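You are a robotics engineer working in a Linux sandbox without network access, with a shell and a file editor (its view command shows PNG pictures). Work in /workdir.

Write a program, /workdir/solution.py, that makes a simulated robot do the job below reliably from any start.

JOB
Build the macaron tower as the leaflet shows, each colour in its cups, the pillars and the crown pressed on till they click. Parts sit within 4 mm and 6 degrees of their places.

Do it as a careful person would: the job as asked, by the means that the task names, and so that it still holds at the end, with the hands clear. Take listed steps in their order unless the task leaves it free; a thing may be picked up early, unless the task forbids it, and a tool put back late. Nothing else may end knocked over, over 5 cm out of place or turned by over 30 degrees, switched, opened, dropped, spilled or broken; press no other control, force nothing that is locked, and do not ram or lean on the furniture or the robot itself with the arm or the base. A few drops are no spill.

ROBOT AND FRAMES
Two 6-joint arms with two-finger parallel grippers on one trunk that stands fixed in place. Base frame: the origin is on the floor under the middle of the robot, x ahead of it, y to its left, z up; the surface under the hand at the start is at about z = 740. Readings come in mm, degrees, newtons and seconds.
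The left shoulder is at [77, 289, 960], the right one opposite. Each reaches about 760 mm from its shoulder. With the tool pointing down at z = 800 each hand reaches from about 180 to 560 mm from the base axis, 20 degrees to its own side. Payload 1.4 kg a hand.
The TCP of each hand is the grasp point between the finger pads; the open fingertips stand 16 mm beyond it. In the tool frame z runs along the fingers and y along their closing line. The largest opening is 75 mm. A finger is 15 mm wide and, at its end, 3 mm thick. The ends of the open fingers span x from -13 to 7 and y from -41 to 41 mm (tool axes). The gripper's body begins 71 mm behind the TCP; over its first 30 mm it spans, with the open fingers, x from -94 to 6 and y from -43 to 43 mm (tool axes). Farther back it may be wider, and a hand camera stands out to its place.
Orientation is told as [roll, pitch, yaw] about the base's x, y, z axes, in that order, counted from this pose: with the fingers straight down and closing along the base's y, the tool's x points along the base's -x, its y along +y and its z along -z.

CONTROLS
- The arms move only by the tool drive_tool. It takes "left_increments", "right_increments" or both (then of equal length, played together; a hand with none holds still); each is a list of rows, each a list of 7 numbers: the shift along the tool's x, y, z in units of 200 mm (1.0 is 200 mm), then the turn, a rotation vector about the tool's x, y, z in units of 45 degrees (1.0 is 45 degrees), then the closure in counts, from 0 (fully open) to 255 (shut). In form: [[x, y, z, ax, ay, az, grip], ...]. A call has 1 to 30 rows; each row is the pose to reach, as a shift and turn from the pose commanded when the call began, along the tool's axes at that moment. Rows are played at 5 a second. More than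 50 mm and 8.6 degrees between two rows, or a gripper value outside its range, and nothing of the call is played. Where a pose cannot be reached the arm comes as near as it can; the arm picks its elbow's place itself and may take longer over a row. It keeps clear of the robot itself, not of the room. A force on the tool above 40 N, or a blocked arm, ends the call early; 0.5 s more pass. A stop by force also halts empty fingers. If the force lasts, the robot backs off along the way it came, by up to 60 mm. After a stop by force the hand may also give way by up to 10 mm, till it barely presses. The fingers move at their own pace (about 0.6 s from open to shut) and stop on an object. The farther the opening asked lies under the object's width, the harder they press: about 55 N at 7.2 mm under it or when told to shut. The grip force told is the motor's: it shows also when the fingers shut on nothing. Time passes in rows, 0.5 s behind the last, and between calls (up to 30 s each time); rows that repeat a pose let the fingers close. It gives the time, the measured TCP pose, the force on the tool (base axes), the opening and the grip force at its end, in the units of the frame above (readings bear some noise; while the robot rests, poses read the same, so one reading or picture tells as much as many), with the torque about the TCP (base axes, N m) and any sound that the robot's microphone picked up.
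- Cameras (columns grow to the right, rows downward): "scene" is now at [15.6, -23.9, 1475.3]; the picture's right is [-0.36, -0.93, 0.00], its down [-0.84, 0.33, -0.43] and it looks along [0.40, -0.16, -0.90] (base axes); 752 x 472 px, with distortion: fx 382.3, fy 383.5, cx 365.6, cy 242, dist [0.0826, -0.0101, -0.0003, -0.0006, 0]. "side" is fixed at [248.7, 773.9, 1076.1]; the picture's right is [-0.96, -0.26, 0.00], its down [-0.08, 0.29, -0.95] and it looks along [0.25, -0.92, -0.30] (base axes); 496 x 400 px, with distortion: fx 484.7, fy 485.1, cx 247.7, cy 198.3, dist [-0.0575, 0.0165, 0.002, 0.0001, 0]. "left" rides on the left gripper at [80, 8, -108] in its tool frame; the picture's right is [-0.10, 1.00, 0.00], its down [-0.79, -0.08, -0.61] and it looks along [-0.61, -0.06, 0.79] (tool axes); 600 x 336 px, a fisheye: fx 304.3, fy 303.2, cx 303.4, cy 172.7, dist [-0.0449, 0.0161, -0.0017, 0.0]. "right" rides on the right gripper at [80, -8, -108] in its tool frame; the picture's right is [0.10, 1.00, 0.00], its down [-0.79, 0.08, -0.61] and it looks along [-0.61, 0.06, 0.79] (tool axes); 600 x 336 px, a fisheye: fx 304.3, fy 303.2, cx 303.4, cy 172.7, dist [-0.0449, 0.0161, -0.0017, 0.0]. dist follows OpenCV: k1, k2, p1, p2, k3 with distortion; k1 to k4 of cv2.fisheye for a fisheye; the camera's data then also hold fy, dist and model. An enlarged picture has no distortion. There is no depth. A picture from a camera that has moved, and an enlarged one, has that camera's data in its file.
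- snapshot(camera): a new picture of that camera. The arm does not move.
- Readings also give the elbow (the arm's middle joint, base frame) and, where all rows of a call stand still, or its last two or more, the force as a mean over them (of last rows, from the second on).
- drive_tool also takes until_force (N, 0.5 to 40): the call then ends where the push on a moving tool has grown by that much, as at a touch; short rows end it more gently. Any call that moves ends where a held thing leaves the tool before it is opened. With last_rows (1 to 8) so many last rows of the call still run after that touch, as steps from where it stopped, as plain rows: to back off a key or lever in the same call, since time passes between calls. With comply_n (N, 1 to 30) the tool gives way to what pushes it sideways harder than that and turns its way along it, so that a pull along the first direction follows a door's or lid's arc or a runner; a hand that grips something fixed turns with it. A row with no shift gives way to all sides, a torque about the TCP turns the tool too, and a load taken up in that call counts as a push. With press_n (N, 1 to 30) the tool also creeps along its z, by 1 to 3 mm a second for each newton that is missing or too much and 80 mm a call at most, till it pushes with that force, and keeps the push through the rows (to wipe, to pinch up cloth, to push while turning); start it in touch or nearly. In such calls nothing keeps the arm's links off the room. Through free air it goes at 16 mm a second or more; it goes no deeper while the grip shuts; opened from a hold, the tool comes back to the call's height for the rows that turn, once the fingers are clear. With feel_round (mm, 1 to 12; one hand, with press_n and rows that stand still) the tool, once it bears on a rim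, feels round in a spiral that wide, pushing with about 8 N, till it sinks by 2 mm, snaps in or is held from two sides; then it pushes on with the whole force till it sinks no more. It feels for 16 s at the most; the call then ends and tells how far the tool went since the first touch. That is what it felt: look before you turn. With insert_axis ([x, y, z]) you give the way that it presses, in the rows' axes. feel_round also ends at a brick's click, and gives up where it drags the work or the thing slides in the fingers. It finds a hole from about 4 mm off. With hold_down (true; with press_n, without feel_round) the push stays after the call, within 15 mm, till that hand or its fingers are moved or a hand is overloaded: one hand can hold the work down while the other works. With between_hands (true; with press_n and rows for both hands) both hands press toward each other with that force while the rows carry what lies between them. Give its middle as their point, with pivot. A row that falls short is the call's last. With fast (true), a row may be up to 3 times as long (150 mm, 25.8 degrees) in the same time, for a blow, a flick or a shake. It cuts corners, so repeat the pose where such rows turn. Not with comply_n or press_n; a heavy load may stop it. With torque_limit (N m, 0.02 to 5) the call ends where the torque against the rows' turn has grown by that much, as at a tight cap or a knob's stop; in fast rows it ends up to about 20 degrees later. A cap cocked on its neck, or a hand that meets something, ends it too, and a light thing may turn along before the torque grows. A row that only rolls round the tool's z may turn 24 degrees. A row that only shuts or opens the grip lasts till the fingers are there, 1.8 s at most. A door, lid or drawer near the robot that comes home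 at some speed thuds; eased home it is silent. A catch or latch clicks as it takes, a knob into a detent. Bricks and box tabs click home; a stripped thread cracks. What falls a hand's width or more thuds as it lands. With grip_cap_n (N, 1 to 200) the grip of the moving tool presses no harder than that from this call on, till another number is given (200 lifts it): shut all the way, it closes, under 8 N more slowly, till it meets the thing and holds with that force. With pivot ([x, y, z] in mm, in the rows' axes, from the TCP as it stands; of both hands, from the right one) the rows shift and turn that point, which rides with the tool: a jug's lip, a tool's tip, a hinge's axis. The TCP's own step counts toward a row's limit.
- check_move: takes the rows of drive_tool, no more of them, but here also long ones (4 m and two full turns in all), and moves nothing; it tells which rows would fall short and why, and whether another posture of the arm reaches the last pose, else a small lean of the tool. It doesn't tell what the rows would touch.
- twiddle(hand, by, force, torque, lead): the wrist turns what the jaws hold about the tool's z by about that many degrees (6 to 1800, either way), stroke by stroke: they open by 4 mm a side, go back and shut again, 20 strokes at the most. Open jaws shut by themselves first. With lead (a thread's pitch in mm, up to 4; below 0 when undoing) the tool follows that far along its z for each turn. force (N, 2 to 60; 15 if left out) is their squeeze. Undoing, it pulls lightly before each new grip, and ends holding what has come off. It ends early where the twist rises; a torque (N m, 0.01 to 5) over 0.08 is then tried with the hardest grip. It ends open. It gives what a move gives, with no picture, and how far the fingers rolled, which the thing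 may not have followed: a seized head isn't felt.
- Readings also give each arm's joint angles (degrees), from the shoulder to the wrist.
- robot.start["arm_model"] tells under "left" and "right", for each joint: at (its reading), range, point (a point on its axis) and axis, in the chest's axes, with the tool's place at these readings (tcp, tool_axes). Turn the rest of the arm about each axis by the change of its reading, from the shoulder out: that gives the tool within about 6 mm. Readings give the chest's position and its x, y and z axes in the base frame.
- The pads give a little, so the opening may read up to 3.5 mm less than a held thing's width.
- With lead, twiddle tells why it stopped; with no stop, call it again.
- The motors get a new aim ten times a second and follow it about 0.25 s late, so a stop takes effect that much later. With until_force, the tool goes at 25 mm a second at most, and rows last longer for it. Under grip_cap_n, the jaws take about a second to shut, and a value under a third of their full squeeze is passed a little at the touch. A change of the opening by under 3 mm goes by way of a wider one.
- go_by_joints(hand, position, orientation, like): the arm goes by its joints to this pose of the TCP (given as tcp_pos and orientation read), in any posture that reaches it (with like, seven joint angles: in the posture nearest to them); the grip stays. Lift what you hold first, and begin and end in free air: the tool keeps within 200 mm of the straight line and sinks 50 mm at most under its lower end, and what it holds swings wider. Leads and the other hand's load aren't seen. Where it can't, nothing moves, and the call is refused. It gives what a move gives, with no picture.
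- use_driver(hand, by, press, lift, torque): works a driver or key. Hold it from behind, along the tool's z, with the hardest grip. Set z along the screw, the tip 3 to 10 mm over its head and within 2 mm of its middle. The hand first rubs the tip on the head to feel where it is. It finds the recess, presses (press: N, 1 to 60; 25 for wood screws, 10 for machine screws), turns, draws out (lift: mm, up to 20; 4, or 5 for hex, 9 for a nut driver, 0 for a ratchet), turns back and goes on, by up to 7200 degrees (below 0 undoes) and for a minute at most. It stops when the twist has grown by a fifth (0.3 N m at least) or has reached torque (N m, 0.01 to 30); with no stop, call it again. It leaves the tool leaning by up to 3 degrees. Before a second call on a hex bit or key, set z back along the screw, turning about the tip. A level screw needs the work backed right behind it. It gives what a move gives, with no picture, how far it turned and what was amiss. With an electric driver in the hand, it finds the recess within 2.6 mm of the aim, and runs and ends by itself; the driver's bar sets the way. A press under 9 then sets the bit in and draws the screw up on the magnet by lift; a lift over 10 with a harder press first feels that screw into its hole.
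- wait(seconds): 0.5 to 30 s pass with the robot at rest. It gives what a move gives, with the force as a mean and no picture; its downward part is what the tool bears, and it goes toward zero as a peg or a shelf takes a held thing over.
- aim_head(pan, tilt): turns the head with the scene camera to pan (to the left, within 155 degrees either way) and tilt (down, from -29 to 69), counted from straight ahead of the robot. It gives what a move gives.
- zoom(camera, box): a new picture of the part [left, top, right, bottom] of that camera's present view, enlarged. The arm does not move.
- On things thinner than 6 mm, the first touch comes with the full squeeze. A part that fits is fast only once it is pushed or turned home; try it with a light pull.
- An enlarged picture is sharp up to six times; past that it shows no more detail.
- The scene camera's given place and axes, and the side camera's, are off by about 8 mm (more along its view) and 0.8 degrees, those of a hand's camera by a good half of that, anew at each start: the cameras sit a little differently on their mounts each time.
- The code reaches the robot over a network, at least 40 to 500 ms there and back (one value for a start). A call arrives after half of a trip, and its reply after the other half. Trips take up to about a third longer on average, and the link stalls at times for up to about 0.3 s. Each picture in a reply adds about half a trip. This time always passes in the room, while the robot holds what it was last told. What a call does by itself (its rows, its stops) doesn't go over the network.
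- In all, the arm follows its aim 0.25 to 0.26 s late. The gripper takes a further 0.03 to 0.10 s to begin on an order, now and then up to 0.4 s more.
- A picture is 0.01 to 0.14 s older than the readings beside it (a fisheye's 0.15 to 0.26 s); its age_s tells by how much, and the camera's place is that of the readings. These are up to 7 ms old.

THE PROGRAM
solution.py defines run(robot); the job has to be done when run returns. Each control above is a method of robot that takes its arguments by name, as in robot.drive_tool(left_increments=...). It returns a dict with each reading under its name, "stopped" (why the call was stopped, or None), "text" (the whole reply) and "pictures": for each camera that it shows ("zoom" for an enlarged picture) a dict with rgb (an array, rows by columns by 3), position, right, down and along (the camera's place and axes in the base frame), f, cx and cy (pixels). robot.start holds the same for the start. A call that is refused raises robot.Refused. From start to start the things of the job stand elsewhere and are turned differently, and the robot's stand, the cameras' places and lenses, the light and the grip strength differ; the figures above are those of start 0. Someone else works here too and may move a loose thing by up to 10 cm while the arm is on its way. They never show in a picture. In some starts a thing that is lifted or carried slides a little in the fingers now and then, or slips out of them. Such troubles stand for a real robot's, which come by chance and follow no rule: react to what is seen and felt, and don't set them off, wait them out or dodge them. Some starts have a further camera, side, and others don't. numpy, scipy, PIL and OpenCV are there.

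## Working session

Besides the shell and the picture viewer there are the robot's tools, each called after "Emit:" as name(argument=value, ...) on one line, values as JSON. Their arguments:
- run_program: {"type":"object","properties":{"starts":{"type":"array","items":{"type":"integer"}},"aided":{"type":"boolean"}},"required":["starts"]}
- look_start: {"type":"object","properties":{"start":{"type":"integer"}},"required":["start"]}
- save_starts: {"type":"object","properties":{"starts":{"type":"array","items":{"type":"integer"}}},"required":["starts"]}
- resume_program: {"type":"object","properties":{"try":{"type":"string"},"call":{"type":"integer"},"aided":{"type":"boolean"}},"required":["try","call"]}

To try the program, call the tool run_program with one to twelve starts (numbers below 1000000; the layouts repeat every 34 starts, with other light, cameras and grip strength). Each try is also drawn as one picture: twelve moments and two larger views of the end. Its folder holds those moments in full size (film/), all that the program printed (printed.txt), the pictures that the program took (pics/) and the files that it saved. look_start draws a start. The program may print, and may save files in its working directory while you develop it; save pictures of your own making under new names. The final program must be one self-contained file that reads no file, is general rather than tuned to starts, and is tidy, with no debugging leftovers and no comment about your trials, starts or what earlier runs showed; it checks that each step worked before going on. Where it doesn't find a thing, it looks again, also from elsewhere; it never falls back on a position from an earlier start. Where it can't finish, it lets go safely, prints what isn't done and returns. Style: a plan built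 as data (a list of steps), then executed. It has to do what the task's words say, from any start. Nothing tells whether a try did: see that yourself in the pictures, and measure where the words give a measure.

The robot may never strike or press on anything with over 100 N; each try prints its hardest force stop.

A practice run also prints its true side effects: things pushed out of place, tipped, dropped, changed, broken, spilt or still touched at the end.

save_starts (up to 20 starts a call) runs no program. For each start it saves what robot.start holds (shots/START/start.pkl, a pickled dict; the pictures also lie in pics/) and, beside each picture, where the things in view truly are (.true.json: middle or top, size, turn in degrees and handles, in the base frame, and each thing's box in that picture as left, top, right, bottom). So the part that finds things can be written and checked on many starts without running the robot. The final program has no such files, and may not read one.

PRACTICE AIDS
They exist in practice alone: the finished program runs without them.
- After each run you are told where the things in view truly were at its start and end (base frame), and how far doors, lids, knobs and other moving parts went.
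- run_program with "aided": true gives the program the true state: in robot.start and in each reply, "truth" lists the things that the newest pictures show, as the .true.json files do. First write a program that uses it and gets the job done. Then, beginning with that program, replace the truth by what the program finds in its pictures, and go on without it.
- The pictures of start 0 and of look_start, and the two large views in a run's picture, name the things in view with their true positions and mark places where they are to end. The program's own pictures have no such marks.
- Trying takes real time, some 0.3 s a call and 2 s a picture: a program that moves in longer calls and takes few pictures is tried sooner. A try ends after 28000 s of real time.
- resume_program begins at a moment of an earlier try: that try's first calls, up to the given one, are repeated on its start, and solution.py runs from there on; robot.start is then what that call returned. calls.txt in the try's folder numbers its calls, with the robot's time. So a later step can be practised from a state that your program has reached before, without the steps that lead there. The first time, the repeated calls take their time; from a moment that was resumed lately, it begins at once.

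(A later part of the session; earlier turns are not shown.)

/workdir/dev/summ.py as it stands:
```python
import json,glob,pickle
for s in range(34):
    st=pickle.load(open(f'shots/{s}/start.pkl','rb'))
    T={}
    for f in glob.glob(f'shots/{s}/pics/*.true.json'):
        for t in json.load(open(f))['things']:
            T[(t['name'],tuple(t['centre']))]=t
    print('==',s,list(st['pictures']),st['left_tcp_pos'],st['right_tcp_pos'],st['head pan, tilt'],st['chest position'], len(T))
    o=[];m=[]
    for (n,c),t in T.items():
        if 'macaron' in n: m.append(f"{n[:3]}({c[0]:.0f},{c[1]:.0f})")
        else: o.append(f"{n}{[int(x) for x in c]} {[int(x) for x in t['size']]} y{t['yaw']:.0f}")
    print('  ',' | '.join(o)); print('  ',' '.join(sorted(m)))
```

View /workdir/dev/s1.png

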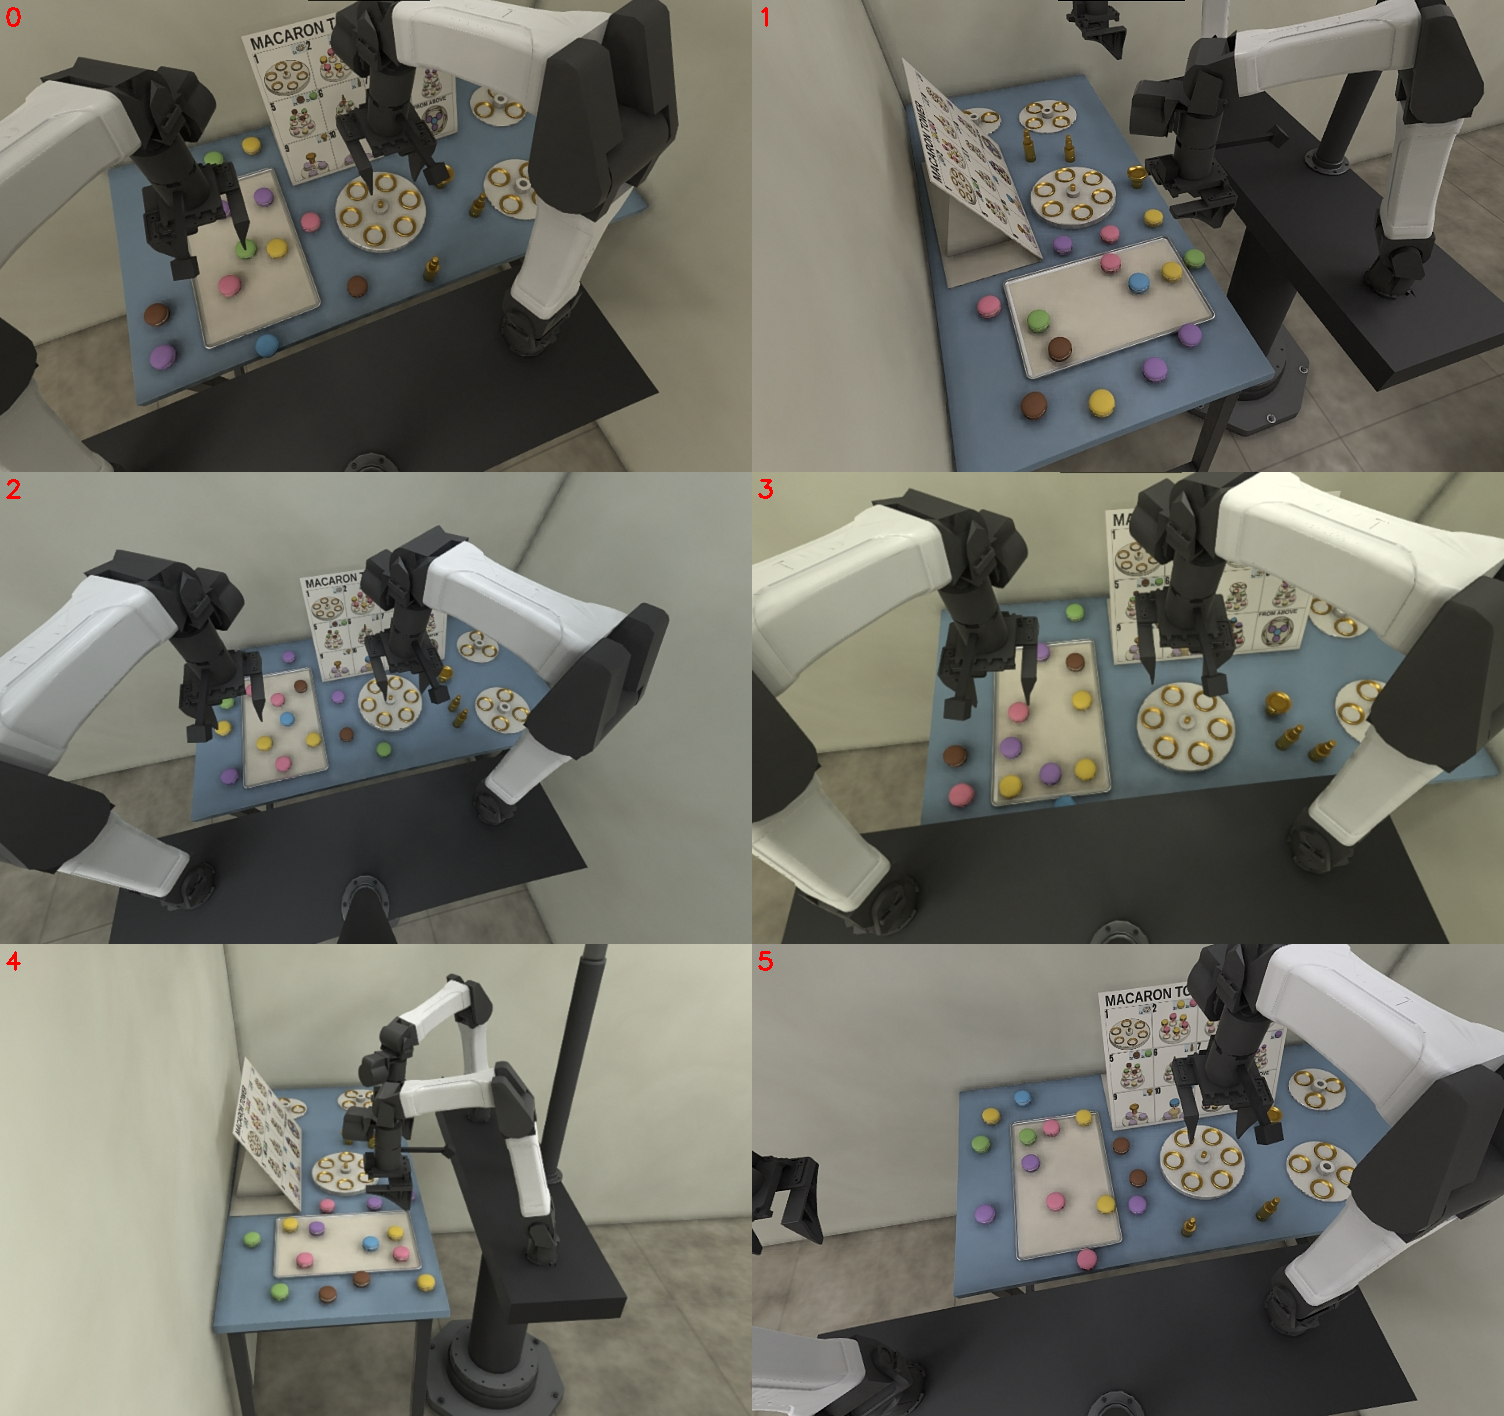

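```bash
cd /workdir; sed -i "s/st\['head pan, tilt'\]/st.get('head pan, tilt'),st['pictures']['scene']['position'],st['pictures']['scene']['f'],st['pictures']['scene']['rgb'].shape[:2],st['pictures']['left']['f'],st['pictures']['left']['rgb'].shape[:2]/; s/,st\['chest position'\]//" dev/summ.py; python3 dev/summ.py
```

```text
== 0 ['scene', 'right', 'left', 'side'] [322.6, 92.7, 960.6] [342.9, -194.0, 959.9] [-21.2, 64.3] [  15.6  -23.9 1475.3] 382.3 (472, 752) 304.3 (336, 600) 16
   tower base[411, -205, 762] [198, 198, 44] y-93 | large tier[350, -520, 751] [160, 160, 22] y-10 | small tier[588, -599, 751] [140, 140, 22] y65
   bro(264,-95) bro(354,276) gre(424,90) gre(675,103) pin(358,138) pin(438,-53) pin(660,197) pur(271,276) pur(534,23) pur(536,118) yel(402,30) yel(569,234) yel(687,12)
== 1 ['scene', 'right', 'left', 'side'] [312.1, 121.3, 960.3] [265.6, -457.6, 959.3] None [ 651.7  603.3 1511.3] 474.6 (472, 752) 304.3 (336, 600) 16
   tower base[460, -205, 762] [198, 198, 44] y-90 | large tier[429, -554, 751] [160, 160, 22] y-105 | small tier[624, -591, 751] [140, 140, 22] y-83
   bro(599,174) bro(665,254) gre(283,68) gre(620,105) pin(423,-57) pin(450,22) pin(699,38) pur(373,228) pur(458,266) pur(527,-63) yel(315,-70) yel(343,86) yel(562,289)
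== 2 ['scene', 'right', 'left', 'side'] [296.0, 158.1, 1027.6] [292.7, -159.8, 1022.3] [-13.2, 61.9] [  21.5  -15.9 1478.1] 275.3 (472, 752) 304.3 (336, 600) 16
   tower base[423, -188, 762] [198, 198, 44] y90 | large tier[323, -516, 751] [160, 160, 22] y-78 | small tier[573, -545, 751] [140, 140, 22] y-47
   bro(343,-35) bro(538,74) gre(274,-129) gre(532,297) pin(296,150) pin(504,148) pin(555,218) pur(296,288) pur(475,-34) pur(666,98) yel(348,61) yel(368,195) yel(444,306)
== 3 ['scene', 'right', 'left', 'side'] [308.2, 126.7, 962.0] [303.7, -134.5, 986.8] [-7.1, 63.7] [  20.5   -8.3 1476. ] 382.8 (472, 752) 304.3 (336, 600) 16
   tower base[322, -184, 762] [198, 198, 44] y133 | large tier[305, -577, 751] [160, 160, 22] y-50 | small tier[566, -597, 751] [140, 140, 22] y27
   bro(312,276) bro(499,29) gre(547,257) gre(640,19) pin(233,259) pin(390,154) pin(616,163) pur(251,95) pur(314,169) pur(534,104) yel(236,169) yel(251,28) yel(402,23)
== 4 ['scene', 'right', 'left', 'side'] [350.9, 180.3, 960.5] [312.0, -110.1, 960.7] None [ 535.  1300.6 1836.5] 630.1 (472, 752) 304.3 (336, 600) 16
   tower base[466, -200, 762] [198, 198, 44] y-96 | large tier[387, -632, 751] [160, 160, 22] y-101 | small tier[645, -597, 751] [140, 140, 22] y-105
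   bro(457,235) bro(538,277) gre(648,259) gre(723,71) pin(351,162) pin(527,-48) pin(589,164) pur(302,-75) pur(397,-46) pur(557,48) yel(305,259) yel(356,84) yel(626,28)
== 5 ['scene', 'right', 'left', 'side'] [281.4, 435.7, 957.4] [321.7, -227.4, 1014.7] [-10.0, 61.4] [  22.9  -12.2 1478.7] 355.3 (472, 752) 304.3 (336, 600) 16
   tower base[421, -289, 762] [198, 198, 44] y-96 | large tier[349, -557, 751] [160, 160, 22] y-73 | small tier[581, -644, 751] [140, 140, 22] y119
   bro(399,-130) bro(495,-107) gre(557,114) gre(557,225) pin(231,13) pin(372,64) pin(574,55) pur(333,-114) pur(371,218) pur(481,112) yel(345,-45) yel(591,-29) yel(638,200)
== 6 ['scene', 'right', 'left', 'side'] [298.9, 150.5, 1028.0] [267.3, -55.9, 997.5] None [ 627.6  587.  1629.3] 473.0 (472, 752) 304.3 (336, 600) 16
   tower base[510, -113, 762] [198, 198, 44] y-84 | large tier[410, -415, 751] [160, 160, 22] y-180 | small tier[631, -488, 751] [140, 140, 22] y126
   bro(387,365) bro(771,125) gre(603,327) gre(692,106) pin(494,247) pin(598,226) pin(690,209) pur(354,-109) pur(415,157) pur(626,140) yel(342,-238) yel(476,38) yel(492,354)
== 7 ['scene', 'right', 'left', 'side'] [304.5, 139.5, 961.5] [298.1, -150.4, 991.9] None [-529.   839.7 1997.1] 630.1 (472, 752) 304.3 (336, 600) 16
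   tower base[336, -244, 762] [198, 198, 44] y-177 | large tier[302, -580, 751] [160, 160, 22] y-87 | small tier[554, -654, 751] [140, 140, 22] y-130
   bro(376,61) bro(429,-101) gre(311,116) gre(352,233) pin(263,42) pin(465,96) pin(525,-19) pur(276,-97) pur(364,-6) pur(622,66) yel(205,-97) yel(298,-25) yel(447,199)
== 8 ['scene', 'right', 'left', 'side'] [286.3, 423.7, 957.8] [307.2, -247.7, 960.2] None [ 470.1  679.9 1579.2] 623.0 (472, 752) 304.3 (336, 600) 16
   tower base[421, -312, 762] [198, 198, 44] y-86 | large tier[320, -712, 751] [160, 160, 22] y117 | small tier[631, -673, 751] [140, 140, 22] y3
   bro(437,15) bro(490,-78) gre(563,-17) gre(613,154) pin(337,73) pin(461,-164) pin(653,-57) pur(332,-138) pur(360,-47) pur(512,185) yel(269,-213) yel(287,-66) yel(692,50)
== 9 ['scene', 'right', 'left', 'side'] [304.4, 134.0, 961.7] [307.2, -128.6, 961.1] [-16.4, 61.7] [  20.8  -19.7 1478.4] 365.8 (472, 752) 304.3 (336, 600) 16
   tower base[368, -188, 762] [198, 198, 44] y-17 | large tier[335, -550, 751] [160, 160, 22] y-89 | small tier[590, -634, 751] [140, 140, 22] y-115
   bro(396,1) bro(419,157) gre(349,92) gre(696,109) pin(285,162) pin(492,278) pin(678,-4) pur(284,82) pur(303,273) pur(409,275) yel(430,90) yel(471,10) yel(549,60)
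== 10 ['scene', 'right', 'left', 'side'] [310.2, 119.5, 987.2] [307.2, -127.8, 960.2] [-19.6, 63.4] [  17.4  -22.6 1476.4] 314.6 (472, 752) 304.3 (336, 600) 16
   tower base[359, -194, 762] [198, 198, 44] y-84 | large tier[280, -551, 751] [160, 160, 22] y-16 | small tier[584, -620, 751] [140, 140, 22] y72
   bro(264,-44) bro(517,34) gre(197,-42) gre(359,178) pin(265,228) pin(393,94) pin(402,239) pur(202,-189) pur(254,128) pur(432,33) yel(328,101) yel(485,97) yel(637,12)
== 11 ['scene', 'right', 'left', 'side'] [305.5, 132.1, 989.8] [291.6, -161.2, 982.5] None [ 724.3  342.9 1709.2] 452.7 (472, 752) 304.3 (336, 600) 16
   tower base[484, -179, 762] [198, 198, 44] y-91 | large tier[439, -603, 751] [160, 160, 22] y-91 | small tier[719, -622, 751] [140, 140, 22] y35
   bro(666,30) bro(778,177) gre(542,98) gre(753,109) pin(335,63) pin(387,185) pin(600,28) pur(417,265) pur(499,267) pur(604,116) yel(404,98) yel(495,5) yel(586,257)
== 12 ['scene', 'right', 'left', 'side'] [274.8, 443.7, 957.1] [368.1, -200.2, 960.1] None [ 406.9  621.7 1689.7] 589.2 (472, 752) 304.3 (336, 600) 16
   tower base[460, -255, 762] [198, 198, 44] y-90 | large tier[406, -595, 751] [160, 160, 22] y-100 | small tier[683, -663, 751] [140, 140, 22] y79
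   bro(301,-206) bro(481,-112) gre(320,-112) gre(463,121) pin(398,234) pin(457,21) pin(509,207) pur(532,72) pur(555,-116) pur(616,-29) yel(375,116) yel(605,58) yel(732,106)
== 13 ['scene', 'right', 'left', 'side'] [304.9, 132.1, 986.8] [282.8, -175.3, 1018.8] None [ 489.6 -354.5 1886.2] 435.5 (472, 752) 304.3 (336, 600) 16
   tower base[364, -217, 762] [198, 198, 44] y-85 | large tier[279, -509, 751] [160, 160, 22] y-80 | small tier[559, -609, 751] [140, 140, 22] y35
   bro(391,125) bro(604,39) gre(192,-262) gre(227,275) pin(251,162) pin(360,246) pin(473,254) pur(368,-67) pur(448,-45) pur(624,141) yel(247,-38) yel(257,66) yel(477,72)
== 14 ['scene', 'right', 'left', 'side'] [322.7, 87.5, 961.0] [399.2, -296.9, 961.7] None [ 297.7  903.8 2283.1] 630.1 (472, 752) 304.3 (336, 600) 16
   tower base[317, -274, 762] [198, 198, 44] y-92 | large tier[225, -527, 751] [160, 160, 22] y-80 | small tier[434, -693, 751] [140, 140, 22] y167
   bro(232,-124) bro(493,51) gre(311,66) gre(401,218) pin(197,207) pin(265,227) pin(535,115) pur(290,-28) pur(308,-122) pur(383,-1) yel(210,-17) yel(388,-115) yel(548,210)
== 15 ['scene', 'right', 'left', 'side'] [351.3, 182.7, 960.5] [311.7, -120.9, 960.5] [-19.8, 65.7] [  14.3  -21.8 1473.8] 299.6 (472, 752) 304.3 (336, 600) 16
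   tower base[360, -205, 762] [198, 198, 44] y-90 | large tier[297, -581, 751] [160, 160, 22] y90 | small tier[539, -582, 751] [140, 140, 22] y-114
   bro(345,265) bro(530,81) gre(303,33) gre(445,8) pin(195,-53) pin(422,254) pin(453,-57) pur(265,-62) pur(401,171) pur(456,102) yel(373,-38) yel(534,10) yel(617,246)
== 16 ['scene', 'right', 'left', 'side'] [298.7, 151.0, 994.2] [317.9, -106.5, 961.8] None [ 691.5  853.  1785. ] 630.1 (472, 752) 304.3 (336, 600) 16
   tower base[493, -147, 762] [198, 198, 44] y-172 | large tier[425, -446, 751] [160, 160, 22] y-156 | small tier[667, -618, 751] [140, 140, 22] y-148
   bro(560,134) bro(682,72) gre(473,143) gre(674,210) pin(427,328) pin(577,208) pin(781,159) pur(488,8) pur(500,300) pur(573,329) yel(386,55) yel(416,145) yel(473,76)
== 17 ['scene', 'right', 'left', 'side'] [297.7, 148.5, 991.3] [306.0, -134.3, 1001.2] None [ 649.8  786.8 1825.8] 630.1 (472, 752) 304.3 (336, 600) 16
   tower base[460, -255, 762] [198, 198, 44] y-90 | large tier[448, -611, 751] [160, 160, 22] y-87 | small tier[666, -650, 751] [140, 140, 22] y-118
   bro(305,238) bro(391,203) gre(379,-35) gre(532,236) pin(489,4) pin(513,109) pin(721,-47) pur(313,-126) pur(610,-34) pur(637,110) yel(339,135) yel(456,207) yel(718,143)
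== 18 ['scene', 'right', 'left', 'side'] [328.0, 220.0, 983.8] [291.0, -417.3, 959.3] None [-137.9  977.6 2090.7] 630.1 (472, 752) 304.3 (336, 600) 16
   tower base[349, -195, 762] [198, 198, 44] y-112 | large tier[309, -558, 751] [160, 160, 22] y-70 | small tier[575, -600, 751] [140, 140, 22] y-153
   bro(330,254) bro(331,167) gre(345,23) gre(610,13) pin(297,102) pin(393,86) pin(395,165) pur(495,269) pur(514,39) pur(615,105) yel(227,47) yel(510,133) yel(583,215)
== 19 ['scene', 'right', 'left', 'side'] [307.9, 136.3, 958.8] [292.7, -160.4, 1022.5] None [ 595.7 1617.6 2253.4] 630.1 (472, 752) 304.3 (336, 600) 16
   tower base[410, -205, 762] [198, 198, 44] y-90 | large tier[345, -607, 751] [160, 160, 22] y66 | small tier[612, -622, 751] [140, 140, 22] y141
   bro(543,17) bro(635,72) gre(378,51) gre(702,126) pin(260,-113) pin(328,227) pin(497,-58) pur(426,293) pur(462,61) pur(578,266) yel(243,-35) yel(301,158) yel(545,91)
== 20 ['scene', 'right', 'left', 'side'] [298.0, 144.6, 960.3] [254.2, -101.9, 1022.2] None [-564.3  816.1 1967. ] 630.1 (472, 752) 304.3 (336, 600) 16
   tower base[360, -205, 762] [198, 198, 44] y-90 | large tier[291, -522, 751] [160, 160, 22] y-85 | small tier[553, -595, 751] [140, 140, 22] y-150
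   bro(529,15) bro(607,202) gre(326,260) gre(397,-55) pin(257,90) pin(450,157) pin(628,71) pur(226,-172) pur(227,273) pur(614,134) yel(316,-61) yel(327,168) yel(622,1)
== 21 ['scene', 'right', 'left', 'side'] [303.3, 142.1, 960.0] [361.9, -217.8, 960.3] [-16.3, 62.4] [  19.9  -19.3 1477.5] 299.2 (472, 752) 304.3 (336, 600) 16
   tower base[430, -259, 762] [198, 198, 44] y-89 | large tier[407, -661, 751] [160, 160, 22] y-170 | small tier[623, -664, 751] [140, 140, 22] y-146
   bro(435,115) bro(730,-18) gre(285,135) gre(729,153) pin(353,39) pin(367,108) pin(569,197) pur(320,-92) pur(463,-112) pur(521,49) yel(351,-22) yel(495,221) yel(617,110)
== 22 ['scene', 'right', 'left', 'side'] [271.2, 38.4, 985.3] [325.0, -221.0, 999.0] [-18.9, 63.0] [  18.3  -22.  1476.9] 338.6 (472, 752) 304.3 (336, 600) 16
   tower base[415, -213, 762] [198, 198, 44] y-92 | large tier[331, -511, 751] [160, 160, 22] y-172 | small tier[586, -613, 751] [140, 140, 22] y120
   bro(270,-152) bro(479,-69) gre(654,162) gre(677,230) pin(306,249) pin(308,7) pin(405,147) pur(248,-74) pur(307,133) pur(376,6) yel(319,-66) yel(583,36) yel(675,22)
== 23 ['scene', 'right', 'left', 'side'] [260.1, 467.0, 964.7] [265.6, -459.0, 959.3] None [ 429.8  674.9 1638.8] 630.1 (472, 752) 304.3 (336, 600) 16
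   tower base[375, -214, 762] [198, 198, 44] y172 | large tier[401, -583, 751] [160, 160, 22] y-91 | small tier[587, -649, 751] [140, 140, 22] y-173
   bro(310,202) bro(550,124) gre(634,133) gre(634,63) pin(547,-131) pin(593,211) pin(734,-33) pur(400,200) pur(503,-38) pur(534,-237) yel(355,60) yel(484,134) yel(734,116)
== 24 ['scene', 'right', 'left', 'side'] [253.8, 100.8, 1013.4] [312.5, -118.2, 962.2] None [ 667.3  495.8 1601.4] 463.8 (472, 752) 304.3 (336, 600) 16
   tower base[532, -205, 762] [198, 198, 44] y-89 | large tier[412, -545, 751] [160, 160, 22] y5 | small tier[666, -606, 751] [140, 140, 22] y-99
   bro(362,-101) bro(558,106) gre(472,128) gre(651,120) pin(404,116) pin(574,-64) pin(754,48) pur(531,247) pur(629,259) pur(693,37) yel(335,185) yel(401,28) yel(571,30)
== 25 ['scene', 'right', 'left', 'side'] [268.9, 50.5, 961.5] [343.1, -195.6, 961.6] None [ 591.3  515.5 1497.7] 501.0 (472, 752) 304.3 (336, 600) 16
   tower base[368, -268, 762] [198, 198, 44] y-11 | large tier[353, -639, 751] [160, 160, 22] y-83 | small tier[559, -690, 751] [140, 140, 22] y6
   bro(281,161) bro(474,152) gre(505,-95) gre(635,-100) pin(400,182) pin(439,-81) pin(635,69) pur(279,-15) pur(304,65) pur(609,172) yel(302,-94) yel(357,-16) yel(675,-5)
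== 26 ['scene', 'right', 'left', 'side'] [322.4, 90.5, 960.0] [331.6, -212.5, 960.0] [-18.9, 64.3] [  16.5  -21.4 1475.2] 275.2 (472, 752) 304.3 (336, 600) 16
   tower base[410, -255, 762] [198, 198, 44] y-90 | large tier[382, -584, 751] [160, 160, 22] y126 | small tier[629, -663, 751] [140, 140, 22] y42
   bro(337,121) bro(659,138) gre(398,199) gre(504,108) pin(235,-14) pin(482,-112) pin(593,-41) pur(276,232) pur(323,-103) pur(496,207) yel(367,48) yel(434,-18) yel(514,-35)
== 27 ['scene', 'right', 'left', 'side'] [271.7, 34.7, 961.9] [268.6, -288.0, 986.7] None [ 463.1  451.3 1533.3] 460.3 (472, 752) 304.3 (336, 600) 16
   tower base[413, -386, 762] [198, 198, 44] y-176 | large tier[384, -668, 751] [160, 160, 22] y-85 | small tier[628, -733, 751] [140, 140, 22] y-54
   bro(308,83) bro(709,-112) gre(418,-55) gre(462,105) pin(356,-44) pin(391,-121) pin(535,135) pur(329,-102) pur(625,-35) pur(751,-40) yel(425,-219) yel(508,-231) yel(630,-112)
== 28 ['scene', 'right', 'left', 'side'] [258.2, 84.4, 1023.8] [254.3, -95.5, 1021.0] [-4.0, 62.1] [  22.9   -4.9 1477.9] 347.3 (472, 752) 304.3 (336, 600) 16
   tower base[410, -205, 762] [198, 198, 44] y-90 | large tier[368, -556, 751] [160, 160, 22] y-67 | small tier[587, -602, 751] [140, 140, 22] y73
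   bro(551,17) bro(572,228) gre(234,120) gre(358,290) pin(289,267) pin(376,37) pin(448,250) pur(301,125) pur(327,-69) pur(692,75) yel(235,25) yel(457,29) yel(590,127)
== 29 ['scene', 'right', 'left', 'side'] [264.8, 461.9, 959.1] [353.7, -173.8, 960.1] None [ 159.7  484.9 1708.7] 597.4 (472, 752) 304.3 (336, 600) 16
   tower base[521, -111, 762] [198, 198, 44] y-90 | large tier[444, -404, 751] [160, 160, 22] y-84 | small tier[673, -507, 751] [140, 140, 22] y144
   bro(380,-10) bro(572,159) gre(392,196) gre(781,139) pin(368,363) pin(552,27) pin(775,287) pur(466,177) pur(474,32) pur(663,284) yel(371,-206) yel(493,348) yel(648,179)
== 30 ['scene', 'right', 'left', 'side'] [314.9, 106.0, 960.7] [310.6, -119.8, 960.6] [-19.4, 64.4] [  16.2  -21.9 1475.2] 306.7 (472, 752) 304.3 (336, 600) 16
   tower base[424, -217, 762] [198, 198, 44] y-93 | large tier[331, -602, 751] [160, 160, 22] y-5 | small tier[551, -647, 751] [140, 140, 22] y98
   bro(442,120) bro(635,137) gre(285,276) gre(674,31) pin(258,-139) pin(426,51) pin(475,243) pur(281,-52) pur(376,228) pur(422,-57) yel(313,151) yel(496,-65) yel(529,165)
== 31 ['scene', 'right', 'left', 'side'] [307.0, 128.1, 961.9] [255.6, -96.9, 1022.2] None [ 415.7  690.6 1951.9] 630.1 (472, 752) 304.3 (336, 600) 16
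   tower base[289, -247, 762] [198, 198, 44] y179 | large tier[303, -618, 751] [160, 160, 22] y-102 | small tier[515, -674, 751] [140, 140, 22] y20
   bro(230,129) bro(626,-1) gre(432,-45) gre(542,102) pin(187,-77) pin(285,-20) pin(385,45) pur(267,208) pur(344,105) pur(426,-132) yel(360,227) yel(512,227) yel(603,214)
== 32 ['scene', 'right', 'left', 'side'] [326.2, 224.3, 992.7] [267.2, -60.0, 988.9] [-4.7, 57.4] [  29.    -6.2 1483.9] 287.3 (472, 752) 304.3 (336, 600) 16
   tower base[464, -147, 762] [198, 198, 44] y-87 | large tier[384, -522, 751] [160, 160, 22] y-80 | small tier[680, -552, 751] [140, 140, 22] y176
   bro(651,306) bro(713,184) gre(317,-14) gre(619,212) pin(284,164) pin(324,304) pin(453,169) pur(328,82) pur(457,76) pur(470,1) yel(462,313) yel(612,103) yel(729,82)
== 33 ['scene', 'right', 'left', 'side'] [324.4, 83.1, 962.1] [250.2, -107.3, 1021.3] [-23.2, 62.3] [  17.2  -27.2 1477.6] 306.5 (472, 752) 304.3 (336, 600) 16
   tower base[460, -300, 762] [198, 198, 44] y4 | large tier[377, -645, 751] [160, 160, 22] y-178 | small tier[607, -668, 751] [140, 140, 22] y18
   bro(329,-25) bro(489,34) gre(378,44) gre(710,86) pin(438,-146) pin(483,-37) pin(616,-25) pur(347,-111) pur(388,118) pur(727,209) yel(285,36) yel(455,211) yel(695,-40)
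```

```bash
cd /workdir; cat > solution.py <<'E'
import numpy as np
def run(robot):
    r=robot.go_by_joints(hand='right',position=[260,-470,980],orientation=[0,0,0])
    print(r['text'])
    r=robot.go_by_joints(hand='left',position=[260,470,980],orientation=[0,0,0])
    print(r['text'])
    r=robot.aim_head(pan=-18,tilt=45)
    print(r['text'], r['pictures'].keys())
    r=robot.snapshot(camera='scene')
    print(r['text'])
    r=robot.zoom(camera='scene',box=[230,100,490,330])
    print(r['text'], {k:(v if k!='rgb' else v.shape) for k,v in r['pictures']['zoom'].items()})
    r=robot.drive_tool(left_increments=[[0,0,0,0,0,0,0]])
    print(r['text'], r['pictures'].keys(), r.keys())
E
```

```text
(no output)
```

Emit:
run_program(starts=[0])

```text
start 0: the program ran to its end; ended at 6 s after 6 calls; force stops 0; side effects: none; picture: runs/003_start0/film.png
truly, at the start (base frame, mm): tower base middle [411.0, -205.0, 762.0], turned -93.0 degrees; large tier middle [350.0, -520.0, 751.0], turned -10.0 degrees; small tier middle [588.0, -599.0, 751.0], turned 65.0 degrees; pink display macaron middle [358.0, 138.0, 757.0], turned -20.0 degrees; yellow display macaron middle [569.0, 234.0, 753.0], turned 107.0 degrees; pink display macaron middle [660.0, 197.0, 753.0], turned 171.0 degrees; yellow display macaron middle [402.0, 30.0, 757.0], turned -178.0 degrees; pink display macaron middle [438.0, -53.0, 753.0], turned 47.0 degrees; yellow display macaron middle [687.0, 12.0, 753.0], turned -34.0 degrees; green display macaron middle [424.0, 90.0, 757.0], turned -164.0 degrees; brown display macaron middle [354.0, 276.0, 753.0], turned 60.0 degrees; green display macaron middle [675.0, 103.0, 753.0], turned -19.0 degrees; brown display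 macaron middle [264.0, -95.0, 753.0], turned 61.0 degrees; purple display macaron middle [271.0, 276.0, 753.0], turned 70.0 degrees; purple display macaron middle [534.0, 23.0, 757.0], turned 132.0 degrees; purple display macaron middle [536.0, 118.0, 757.0], turned 45.0 degrees
truly, at the end (base frame, mm): tower base middle [411.0, -205.0, 762.0], turned -93.0 degrees; large tier middle [350.0, -520.0, 751.0], turned -10.0 degrees; small tier middle [588.0, -599.0, 751.0], turned 65.0 degrees; pink display macaron middle [358.0, 138.0, 757.0], turned -20.0 degrees; yellow display macaron middle [569.0, 234.0, 753.0], turned 107.0 degrees; pink display macaron middle [660.0, 197.0, 753.0], turned 171.0 degrees; yellow display macaron middle [402.0, 30.0, 757.0], turned -178.0 degrees; pink display macaron middle [438.0, -53.0, 753.0], turned 47.0 degrees; yellow display macaron middle [687.0, 12.0, 753.0], turned -34.0 degrees; green display macaron middle [424.0, 90.0, 757.0], turned -164.0 degrees; brown display macaron middle [354.0, 276.0, 753.0], turned 60.0 degrees; green display macaron middle [675.0, 103.0, 753.0], turned -19.0 degrees; brown display macaron middle [264.0, -95.0, 753.0], turned 61.0 degrees; purple display macaron middle [271.0, 276.0, 753.0], turned 70.0 degrees; purple display macaron middle [534.0, 23.0, 757.0], turned 132.0 degrees; purple display macaron middle [536.0, 118.0, 757.0], turned 45.0 degrees
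 [0.1, 0.1, 960.0]
chest axes: [[1.0, 0.0001, 0.0], [-0.0001, 1.0, 0.0], [0.0, 0.0, 1.0]]
head pan, tilt: [-21.2, 64.3]
t: 4.5
left_tcp_pos: [262.3, 473.0, 979.4]
left_orientation: [0.6, 0.2, -0.1]
left_contact_force: [1.7, 0.7, 1.5]
left_torque: [0.01, -0.02, 0.02]
left_grip_width: 74.9
left_grasp_force: 0.1
left_joint angles: [-34.7, 6.1, 0.0, 98.3, 75.3, 90.6, -34.8]
left_elbow: [100.2, 326.3, 1223.5]
right_tcp_pos: [262.7, -472.6, 978.5]
right_orientation: [-0.7, 0.0, -0.2]
right_contact_force: [1.1, -1.4, 0.2]
right_torque: [-0.02, -0.01, -0.01]
right_grip_width: 75.2
right_grasp_force: 0.0
right_joint angles: [-34.7, 6.0, 0.0, 98.6, 75.0, 90.6, -34.5]
right_elbow: [98.3, -328.2, 1219.7]
chest position: [0.1, 0.1, 960.0]
chest axes: [[1.0, 0.0, 0.0], [0.0, 1.0, 0.0], [0.0, 0.0, 1.0]]
head pan, tilt: [-18.0, 45.0] dict_keys([])
taken
2.07 times; it has an f, cx and cy of its own {'position': array([  38.4,  -27.5, 1501.7]), 'right': array([-0.3093, -0.951 ,  0.    ]), 'down': array([-0.6719,  0.2185, -0.7076]), 'along': array([ 0.6729, -0.2189, -0.7066]), 'f': 793.1, 'cx': 387.1, 'cy': 290.3, 'age_s': 0.127, 'rgb': (472, 752, 3)}
t: 5.8
left_tcp_pos: [262.3, 472.9, 979.4]
left_orientation: [0.6, 0.2, -0.1]
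left_contact_force: [2.7, 1.3, 1.4]
left_mean force: [1.9, 1.0, 0.91]
left_torque: [0.08, -0.02, 0.01]
left_grip_width: 74.9
left_grasp_force: 0.0
left_joint angles: [-34.7, 6.1, 0.0, 98.4, 75.3, 90.6, -34.8]
left_elbow: [100.2, 326.3, 1223.5]
right_tcp_pos: [262.7, -472.6, 978.5]
right_orientation: [-0.7, 0.0, -0.2]
right_contact_force: [1.8, -1.2, 1.0]
right_mean force: [1.74, -1.02, 0.73]
right_torque: [-0.05, -0.02, -0.03]
right_grip_width: 75.2
right_grasp_force: 0.1
right_joint angles: [-34.7, 6.0, 0.0, 98.6, 75.0, 90.6, -34.5]
right_elbow: [98.3, -328.2, 1219.7]
left joints allow a turn about the tool's z of: [80.0, -160.0]
chest position: [0.1, 0.1, 960.0]
chest axes: [[1.0, 0.0, 0.0], [0.0, 1.0, 0.0], [0.0, 0.0, 1.0]]
head pan, tilt: [-18.0, 45.0] dict_keys([]) dict_keys(['stopped', 'text', 't', 'left_tcp_pos', 'left_orientation', 'left_contact_force', 'left_mean force', 'left_torque', 'left_grip_width', 'left_grasp_force', 'left_joint angles', 'left_elbow', 'right_tcp_pos', 'right_orientation', 'right_contact_force', 'right_mean force', 'right_torque', 'right_grip_width', 'right_grasp_force', 'right_joint angles', 'right_elbow', "left joints allow a turn about the tool's z of", 'chest position', 'chest axes', 'head pan, tilt', 'pictures'])
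```

```bash
cd /workdir; ls -R runs; cat runs/003_start0/calls.txt
```

```text
runs:
003_start0

runs/003_start0:
calls.txt
film
film.png
pics
printed.txt
solution.py

runs/003_start0/film:
00_0s.png
01_0s.png
02_0s.png
03_5s.png
04_5s.png
05_5s.png
06_5s.png
07_5s.png
08_5s.png
09_6s.png
10_6s.png
11_6s.png

runs/003_start0/pics:
000_left.json
000_left.png
000_right.json
000_right.png
000_scene.json
000_scene.png
000_side.json
000_side.png
004_scene.json
004_scene.png
005_zoom.json
005_zoom.png
1 1.4 s go_by_joints
2 3.1 s go_by_joints
3 4.5 s aim_head
4 4.7 s snapshot
5 4.9 s zoom
6 5.8 s drive_tool
```

View /workdir/runs/003_start0/film.png

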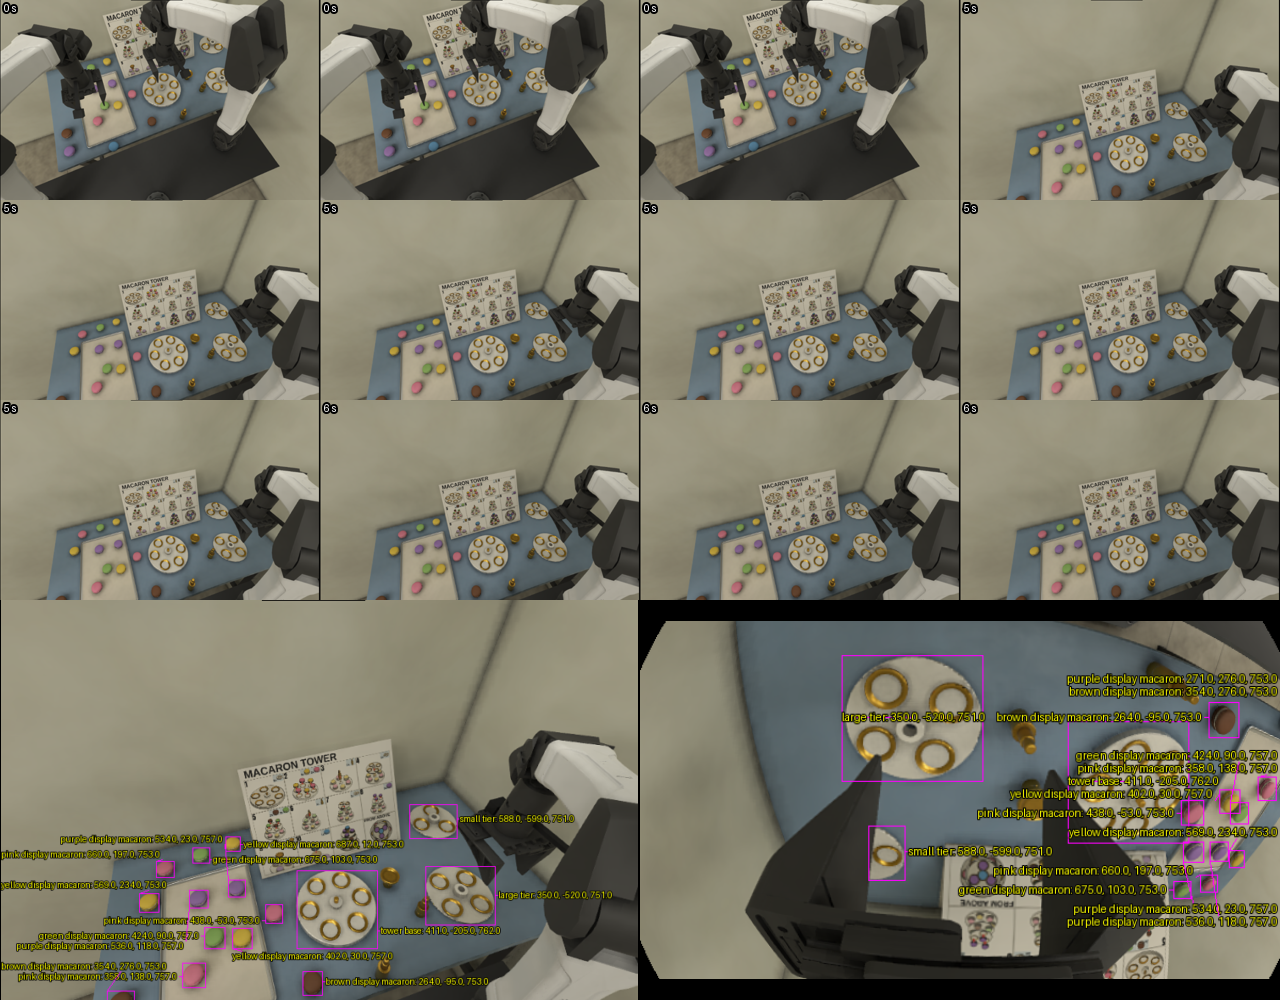

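```bash
cd /workdir; cat > solution.py <<'E'
import numpy as np
def run(robot):
    r=robot.go_by_joints(hand='right',position=[260,-470,980],orientation=[0,0,0])
    r=robot.go_by_joints(hand='left',position=[260,470,980],orientation=[0,0,0])
    r=robot.aim_head(pan=-18,tilt=45)
    r=robot.zoom(camera='scene',box=[275,160,480,335])
    for b in ([278,185,378,248],[365,165,465,228],[285,230,385,293],[375,210,475,273],[295,268,395,331],[380,248,480,311]):
        r=robot.zoom(camera='scene',box=b)
        print(r['text'])
    for b in ([340,310,450,410],[440,300,590,440]):
        r=robot.zoom(camera='scene',box=b)
E
```

```text
(no output)
```

Emit:
run_program(starts=[0])

```text
start 0: the program ran to its end; ended at 7 s after 12 calls; force stops 0; side effects: none; picture: runs/004_start0/film.png
truly, at the start (base frame, mm): tower base middle [411.0, -205.0, 762.0], turned -93.0 degrees; large tier middle [350.0, -520.0, 751.0], turned -10.0 degrees; small tier middle [588.0, -599.0, 751.0], turned 65.0 degrees; pink display macaron middle [358.0, 138.0, 757.0], turned -20.0 degrees; yellow display macaron middle [569.0, 234.0, 753.0], turned 107.0 degrees; pink display macaron middle [660.0, 197.0, 753.0], turned 171.0 degrees; yellow display macaron middle [402.0, 30.0, 757.0], turned -178.0 degrees; pink display macaron middle [438.0, -53.0, 753.0], turned 47.0 degrees; yellow display macaron middle [687.0, 12.0, 753.0], turned -34.0 degrees; green display macaron middle [424.0, 90.0, 757.0], turned -164.0 degrees; brown display macaron middle [354.0, 276.0, 753.0], turned 60.0 degrees; green display macaron middle [675.0, 103.0, 753.0], turned -19.0 degrees; brown display macaron middle [264.0, -95.0, 753.0], turned 61.0 degrees; purple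 display macaron middle [271.0, 276.0, 753.0], turned 70.0 degrees; purple display macaron middle [534.0, 23.0, 757.0], turned 132.0 degrees; purple display macaron middle [536.0, 118.0, 757.0], turned 45.0 degrees
truly, at the end (base frame, mm): tower base middle [411.0, -205.0, 762.0], turned -93.0 degrees; large tier middle [350.0, -520.0, 751.0], turned -10.0 degrees; small tier middle [588.0, -599.0, 751.0], turned 65.0 degrees; pink display macaron middle [358.0, 138.0, 757.0], turned -20.0 degrees; yellow display macaron middle [569.0, 234.0, 753.0], turned 107.0 degrees; pink display macaron middle [660.0, 197.0, 753.0], turned 171.0 degrees; yellow display macaron middle [402.0, 30.0, 757.0], turned -178.0 degrees; pink display macaron middle [438.0, -53.0, 753.0], turned 47.0 degrees; yellow display macaron middle [687.0, 12.0, 753.0], turned -34.0 degrees; green display macaron middle [424.0, 90.0, 757.0], turned -164.0 degrees; brown display macaron middle [354.0, 276.0, 753.0], turned 60.0 degrees; green display macaron middle [675.0, 103.0, 753.0], turned -19.0 degrees; brown display macaron middle [264.0, -95.0, 753.0], turned 61.0 degrees; purple display macaron middle [271.0, 276.0, 753.0], turned 70.0 degrees; purple display macaron middle [534.0, 23.0, 757.0], turned 132.0 degrees; purple display macaron middle [536.0, 118.0, 757.0], turned 45.0 degrees
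7.52 times; it has an f, cx and cy of its own
7.54 times; it has an f, cx and cy of its own
7.52 times; it has an f, cx and cy of its own
7.51 times; it has an f, cx and cy of its own
7.54 times; it has an f, cx and cy of its own
7.52 times; it has an f, cx and cy of its own
```

```bash
cd /workdir; ls runs/004_start0/pics; cat > dev/tile.py <<'E'
import sys,cv2,numpy as np
out=sys.argv[1]; n=int(sys.argv[2]); fs=sys.argv[3:]
sc=1
if fs[0].startswith('x'): sc=float(fs[0][1:]); fs=fs[1:]
ims=[]
for f in fs:
    im=cv2.imread(f)
    if sc!=1: im=cv2.resize(im,None,fx=sc,fy=sc,interpolation=cv2.INTER_AREA if sc<1 else cv2.INTER_CUBIC)
    p=f.split('/'); cv2.putText(im,(p[-3][-8:]+' ' if len(p)>2 else '')+p[-1][:-4],(3,12),0,0.4,(0,0,255),1)
    ims.append(im)
h=max(i.shape[0] for i in ims); w=max(i.shape[1] for i in ims)
ims=[cv2.copyMakeBorder(i,0,h-i.shape[0],0,w-i.shape[1],0) for i in ims]
while len(ims)%n: ims.append(ims[0]*0)
cv2.imwrite(out,np.vstack([np.hstack(ims[i:i+n]) for i in range(0,len(ims),n)]))
E
python3 dev/tile.py dev/t.png 2 runs/004_start0/pics/00[5-9]_zoom.png runs/004_start0/pics/010_zoom.png
```

```text
000_left.json
000_left.png
000_right.json
000_right.png
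000_scene.json
000_scene.png
000_side.json
000_side.png
004_zoom.json
004_zoom.png
005_zoom.json
005_zoom.png
006_zoom.json
006_zoom.png
008_zoom.json
008_zoom.png
009_zoom.json
009_zoom.png
010_zoom.json
010_zoom.png
011_zoom.json
011_zoom.png
012_zoom.json
012_zoom.png
013_zoom.json
013_zoom.png
```

View /workdir/dev/t.png

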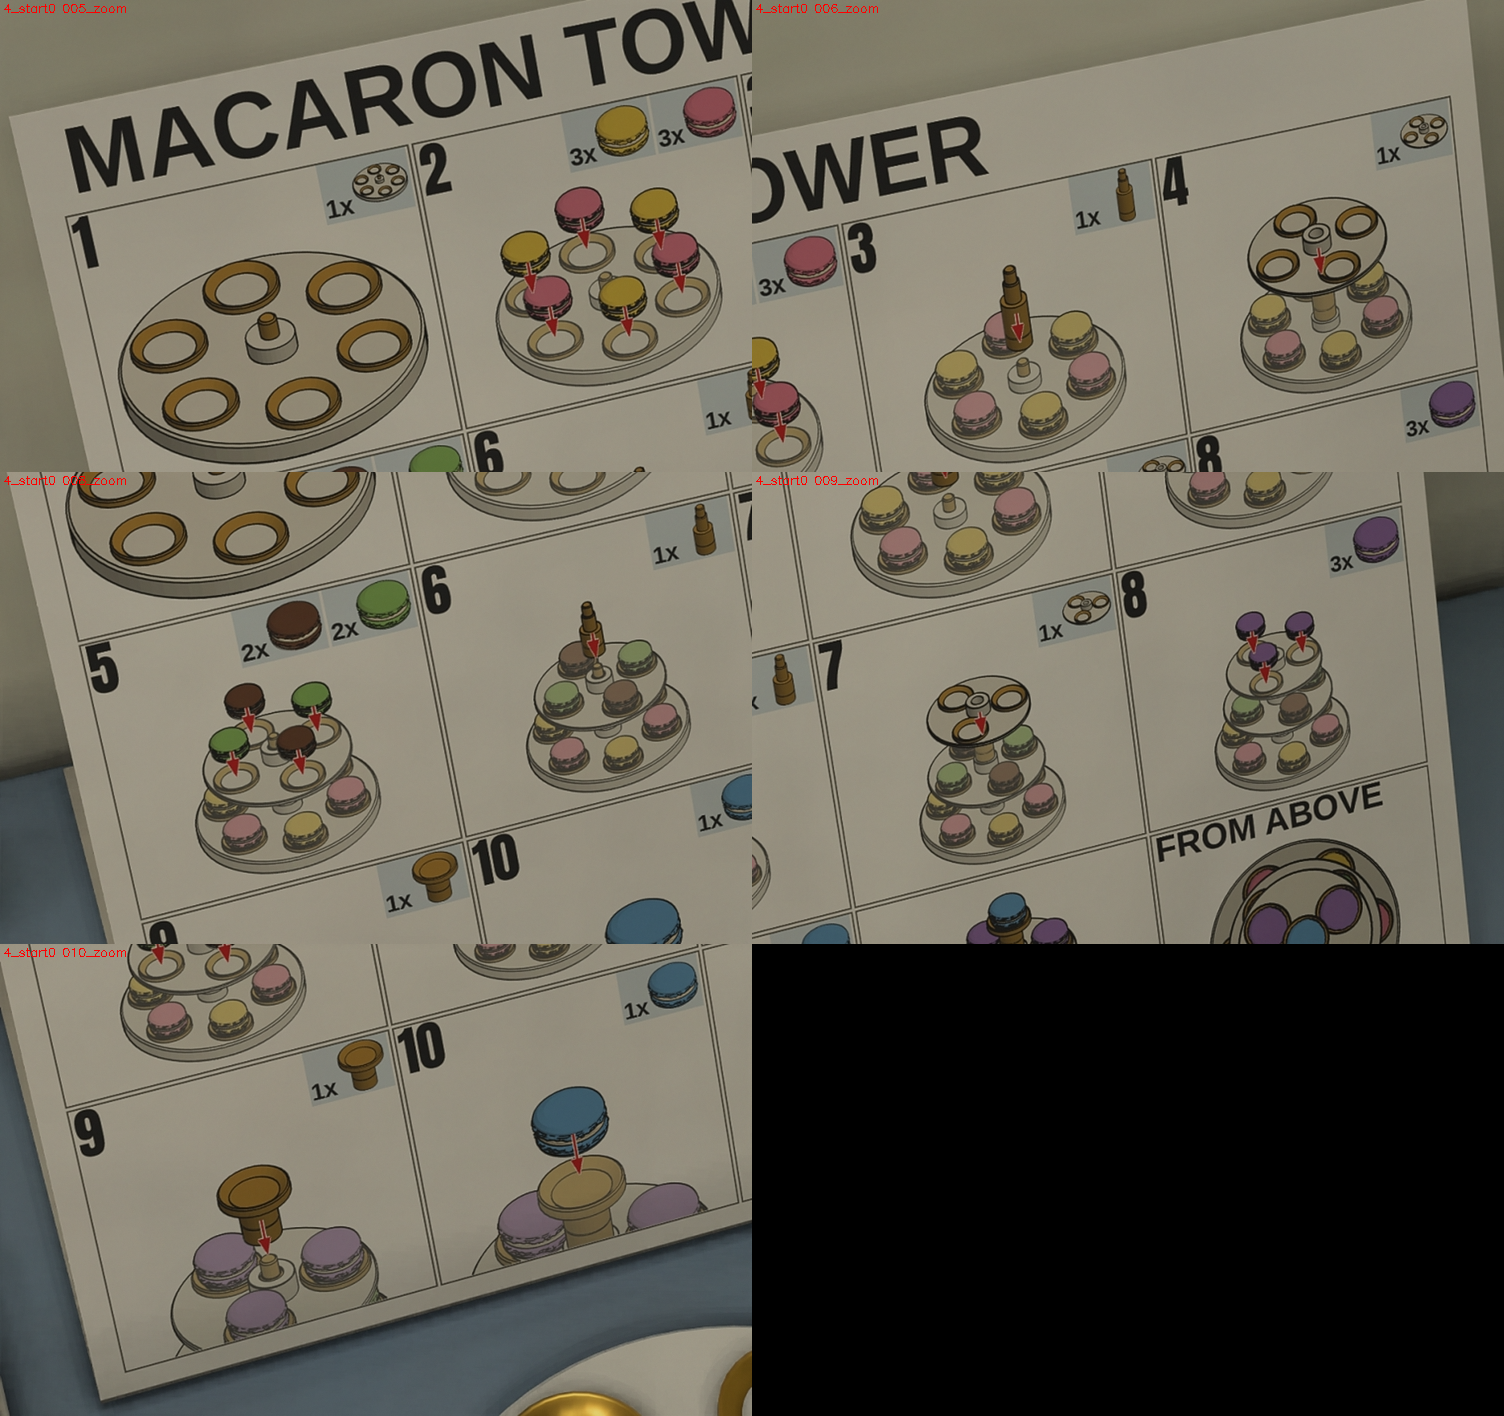

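```bash
cd /workdir; python3 dev/tile.py dev/t.png 2 runs/004_start0/pics/004_zoom.png runs/004_start0/pics/01[1-3]_zoom.png
```

```text
(no output)
```

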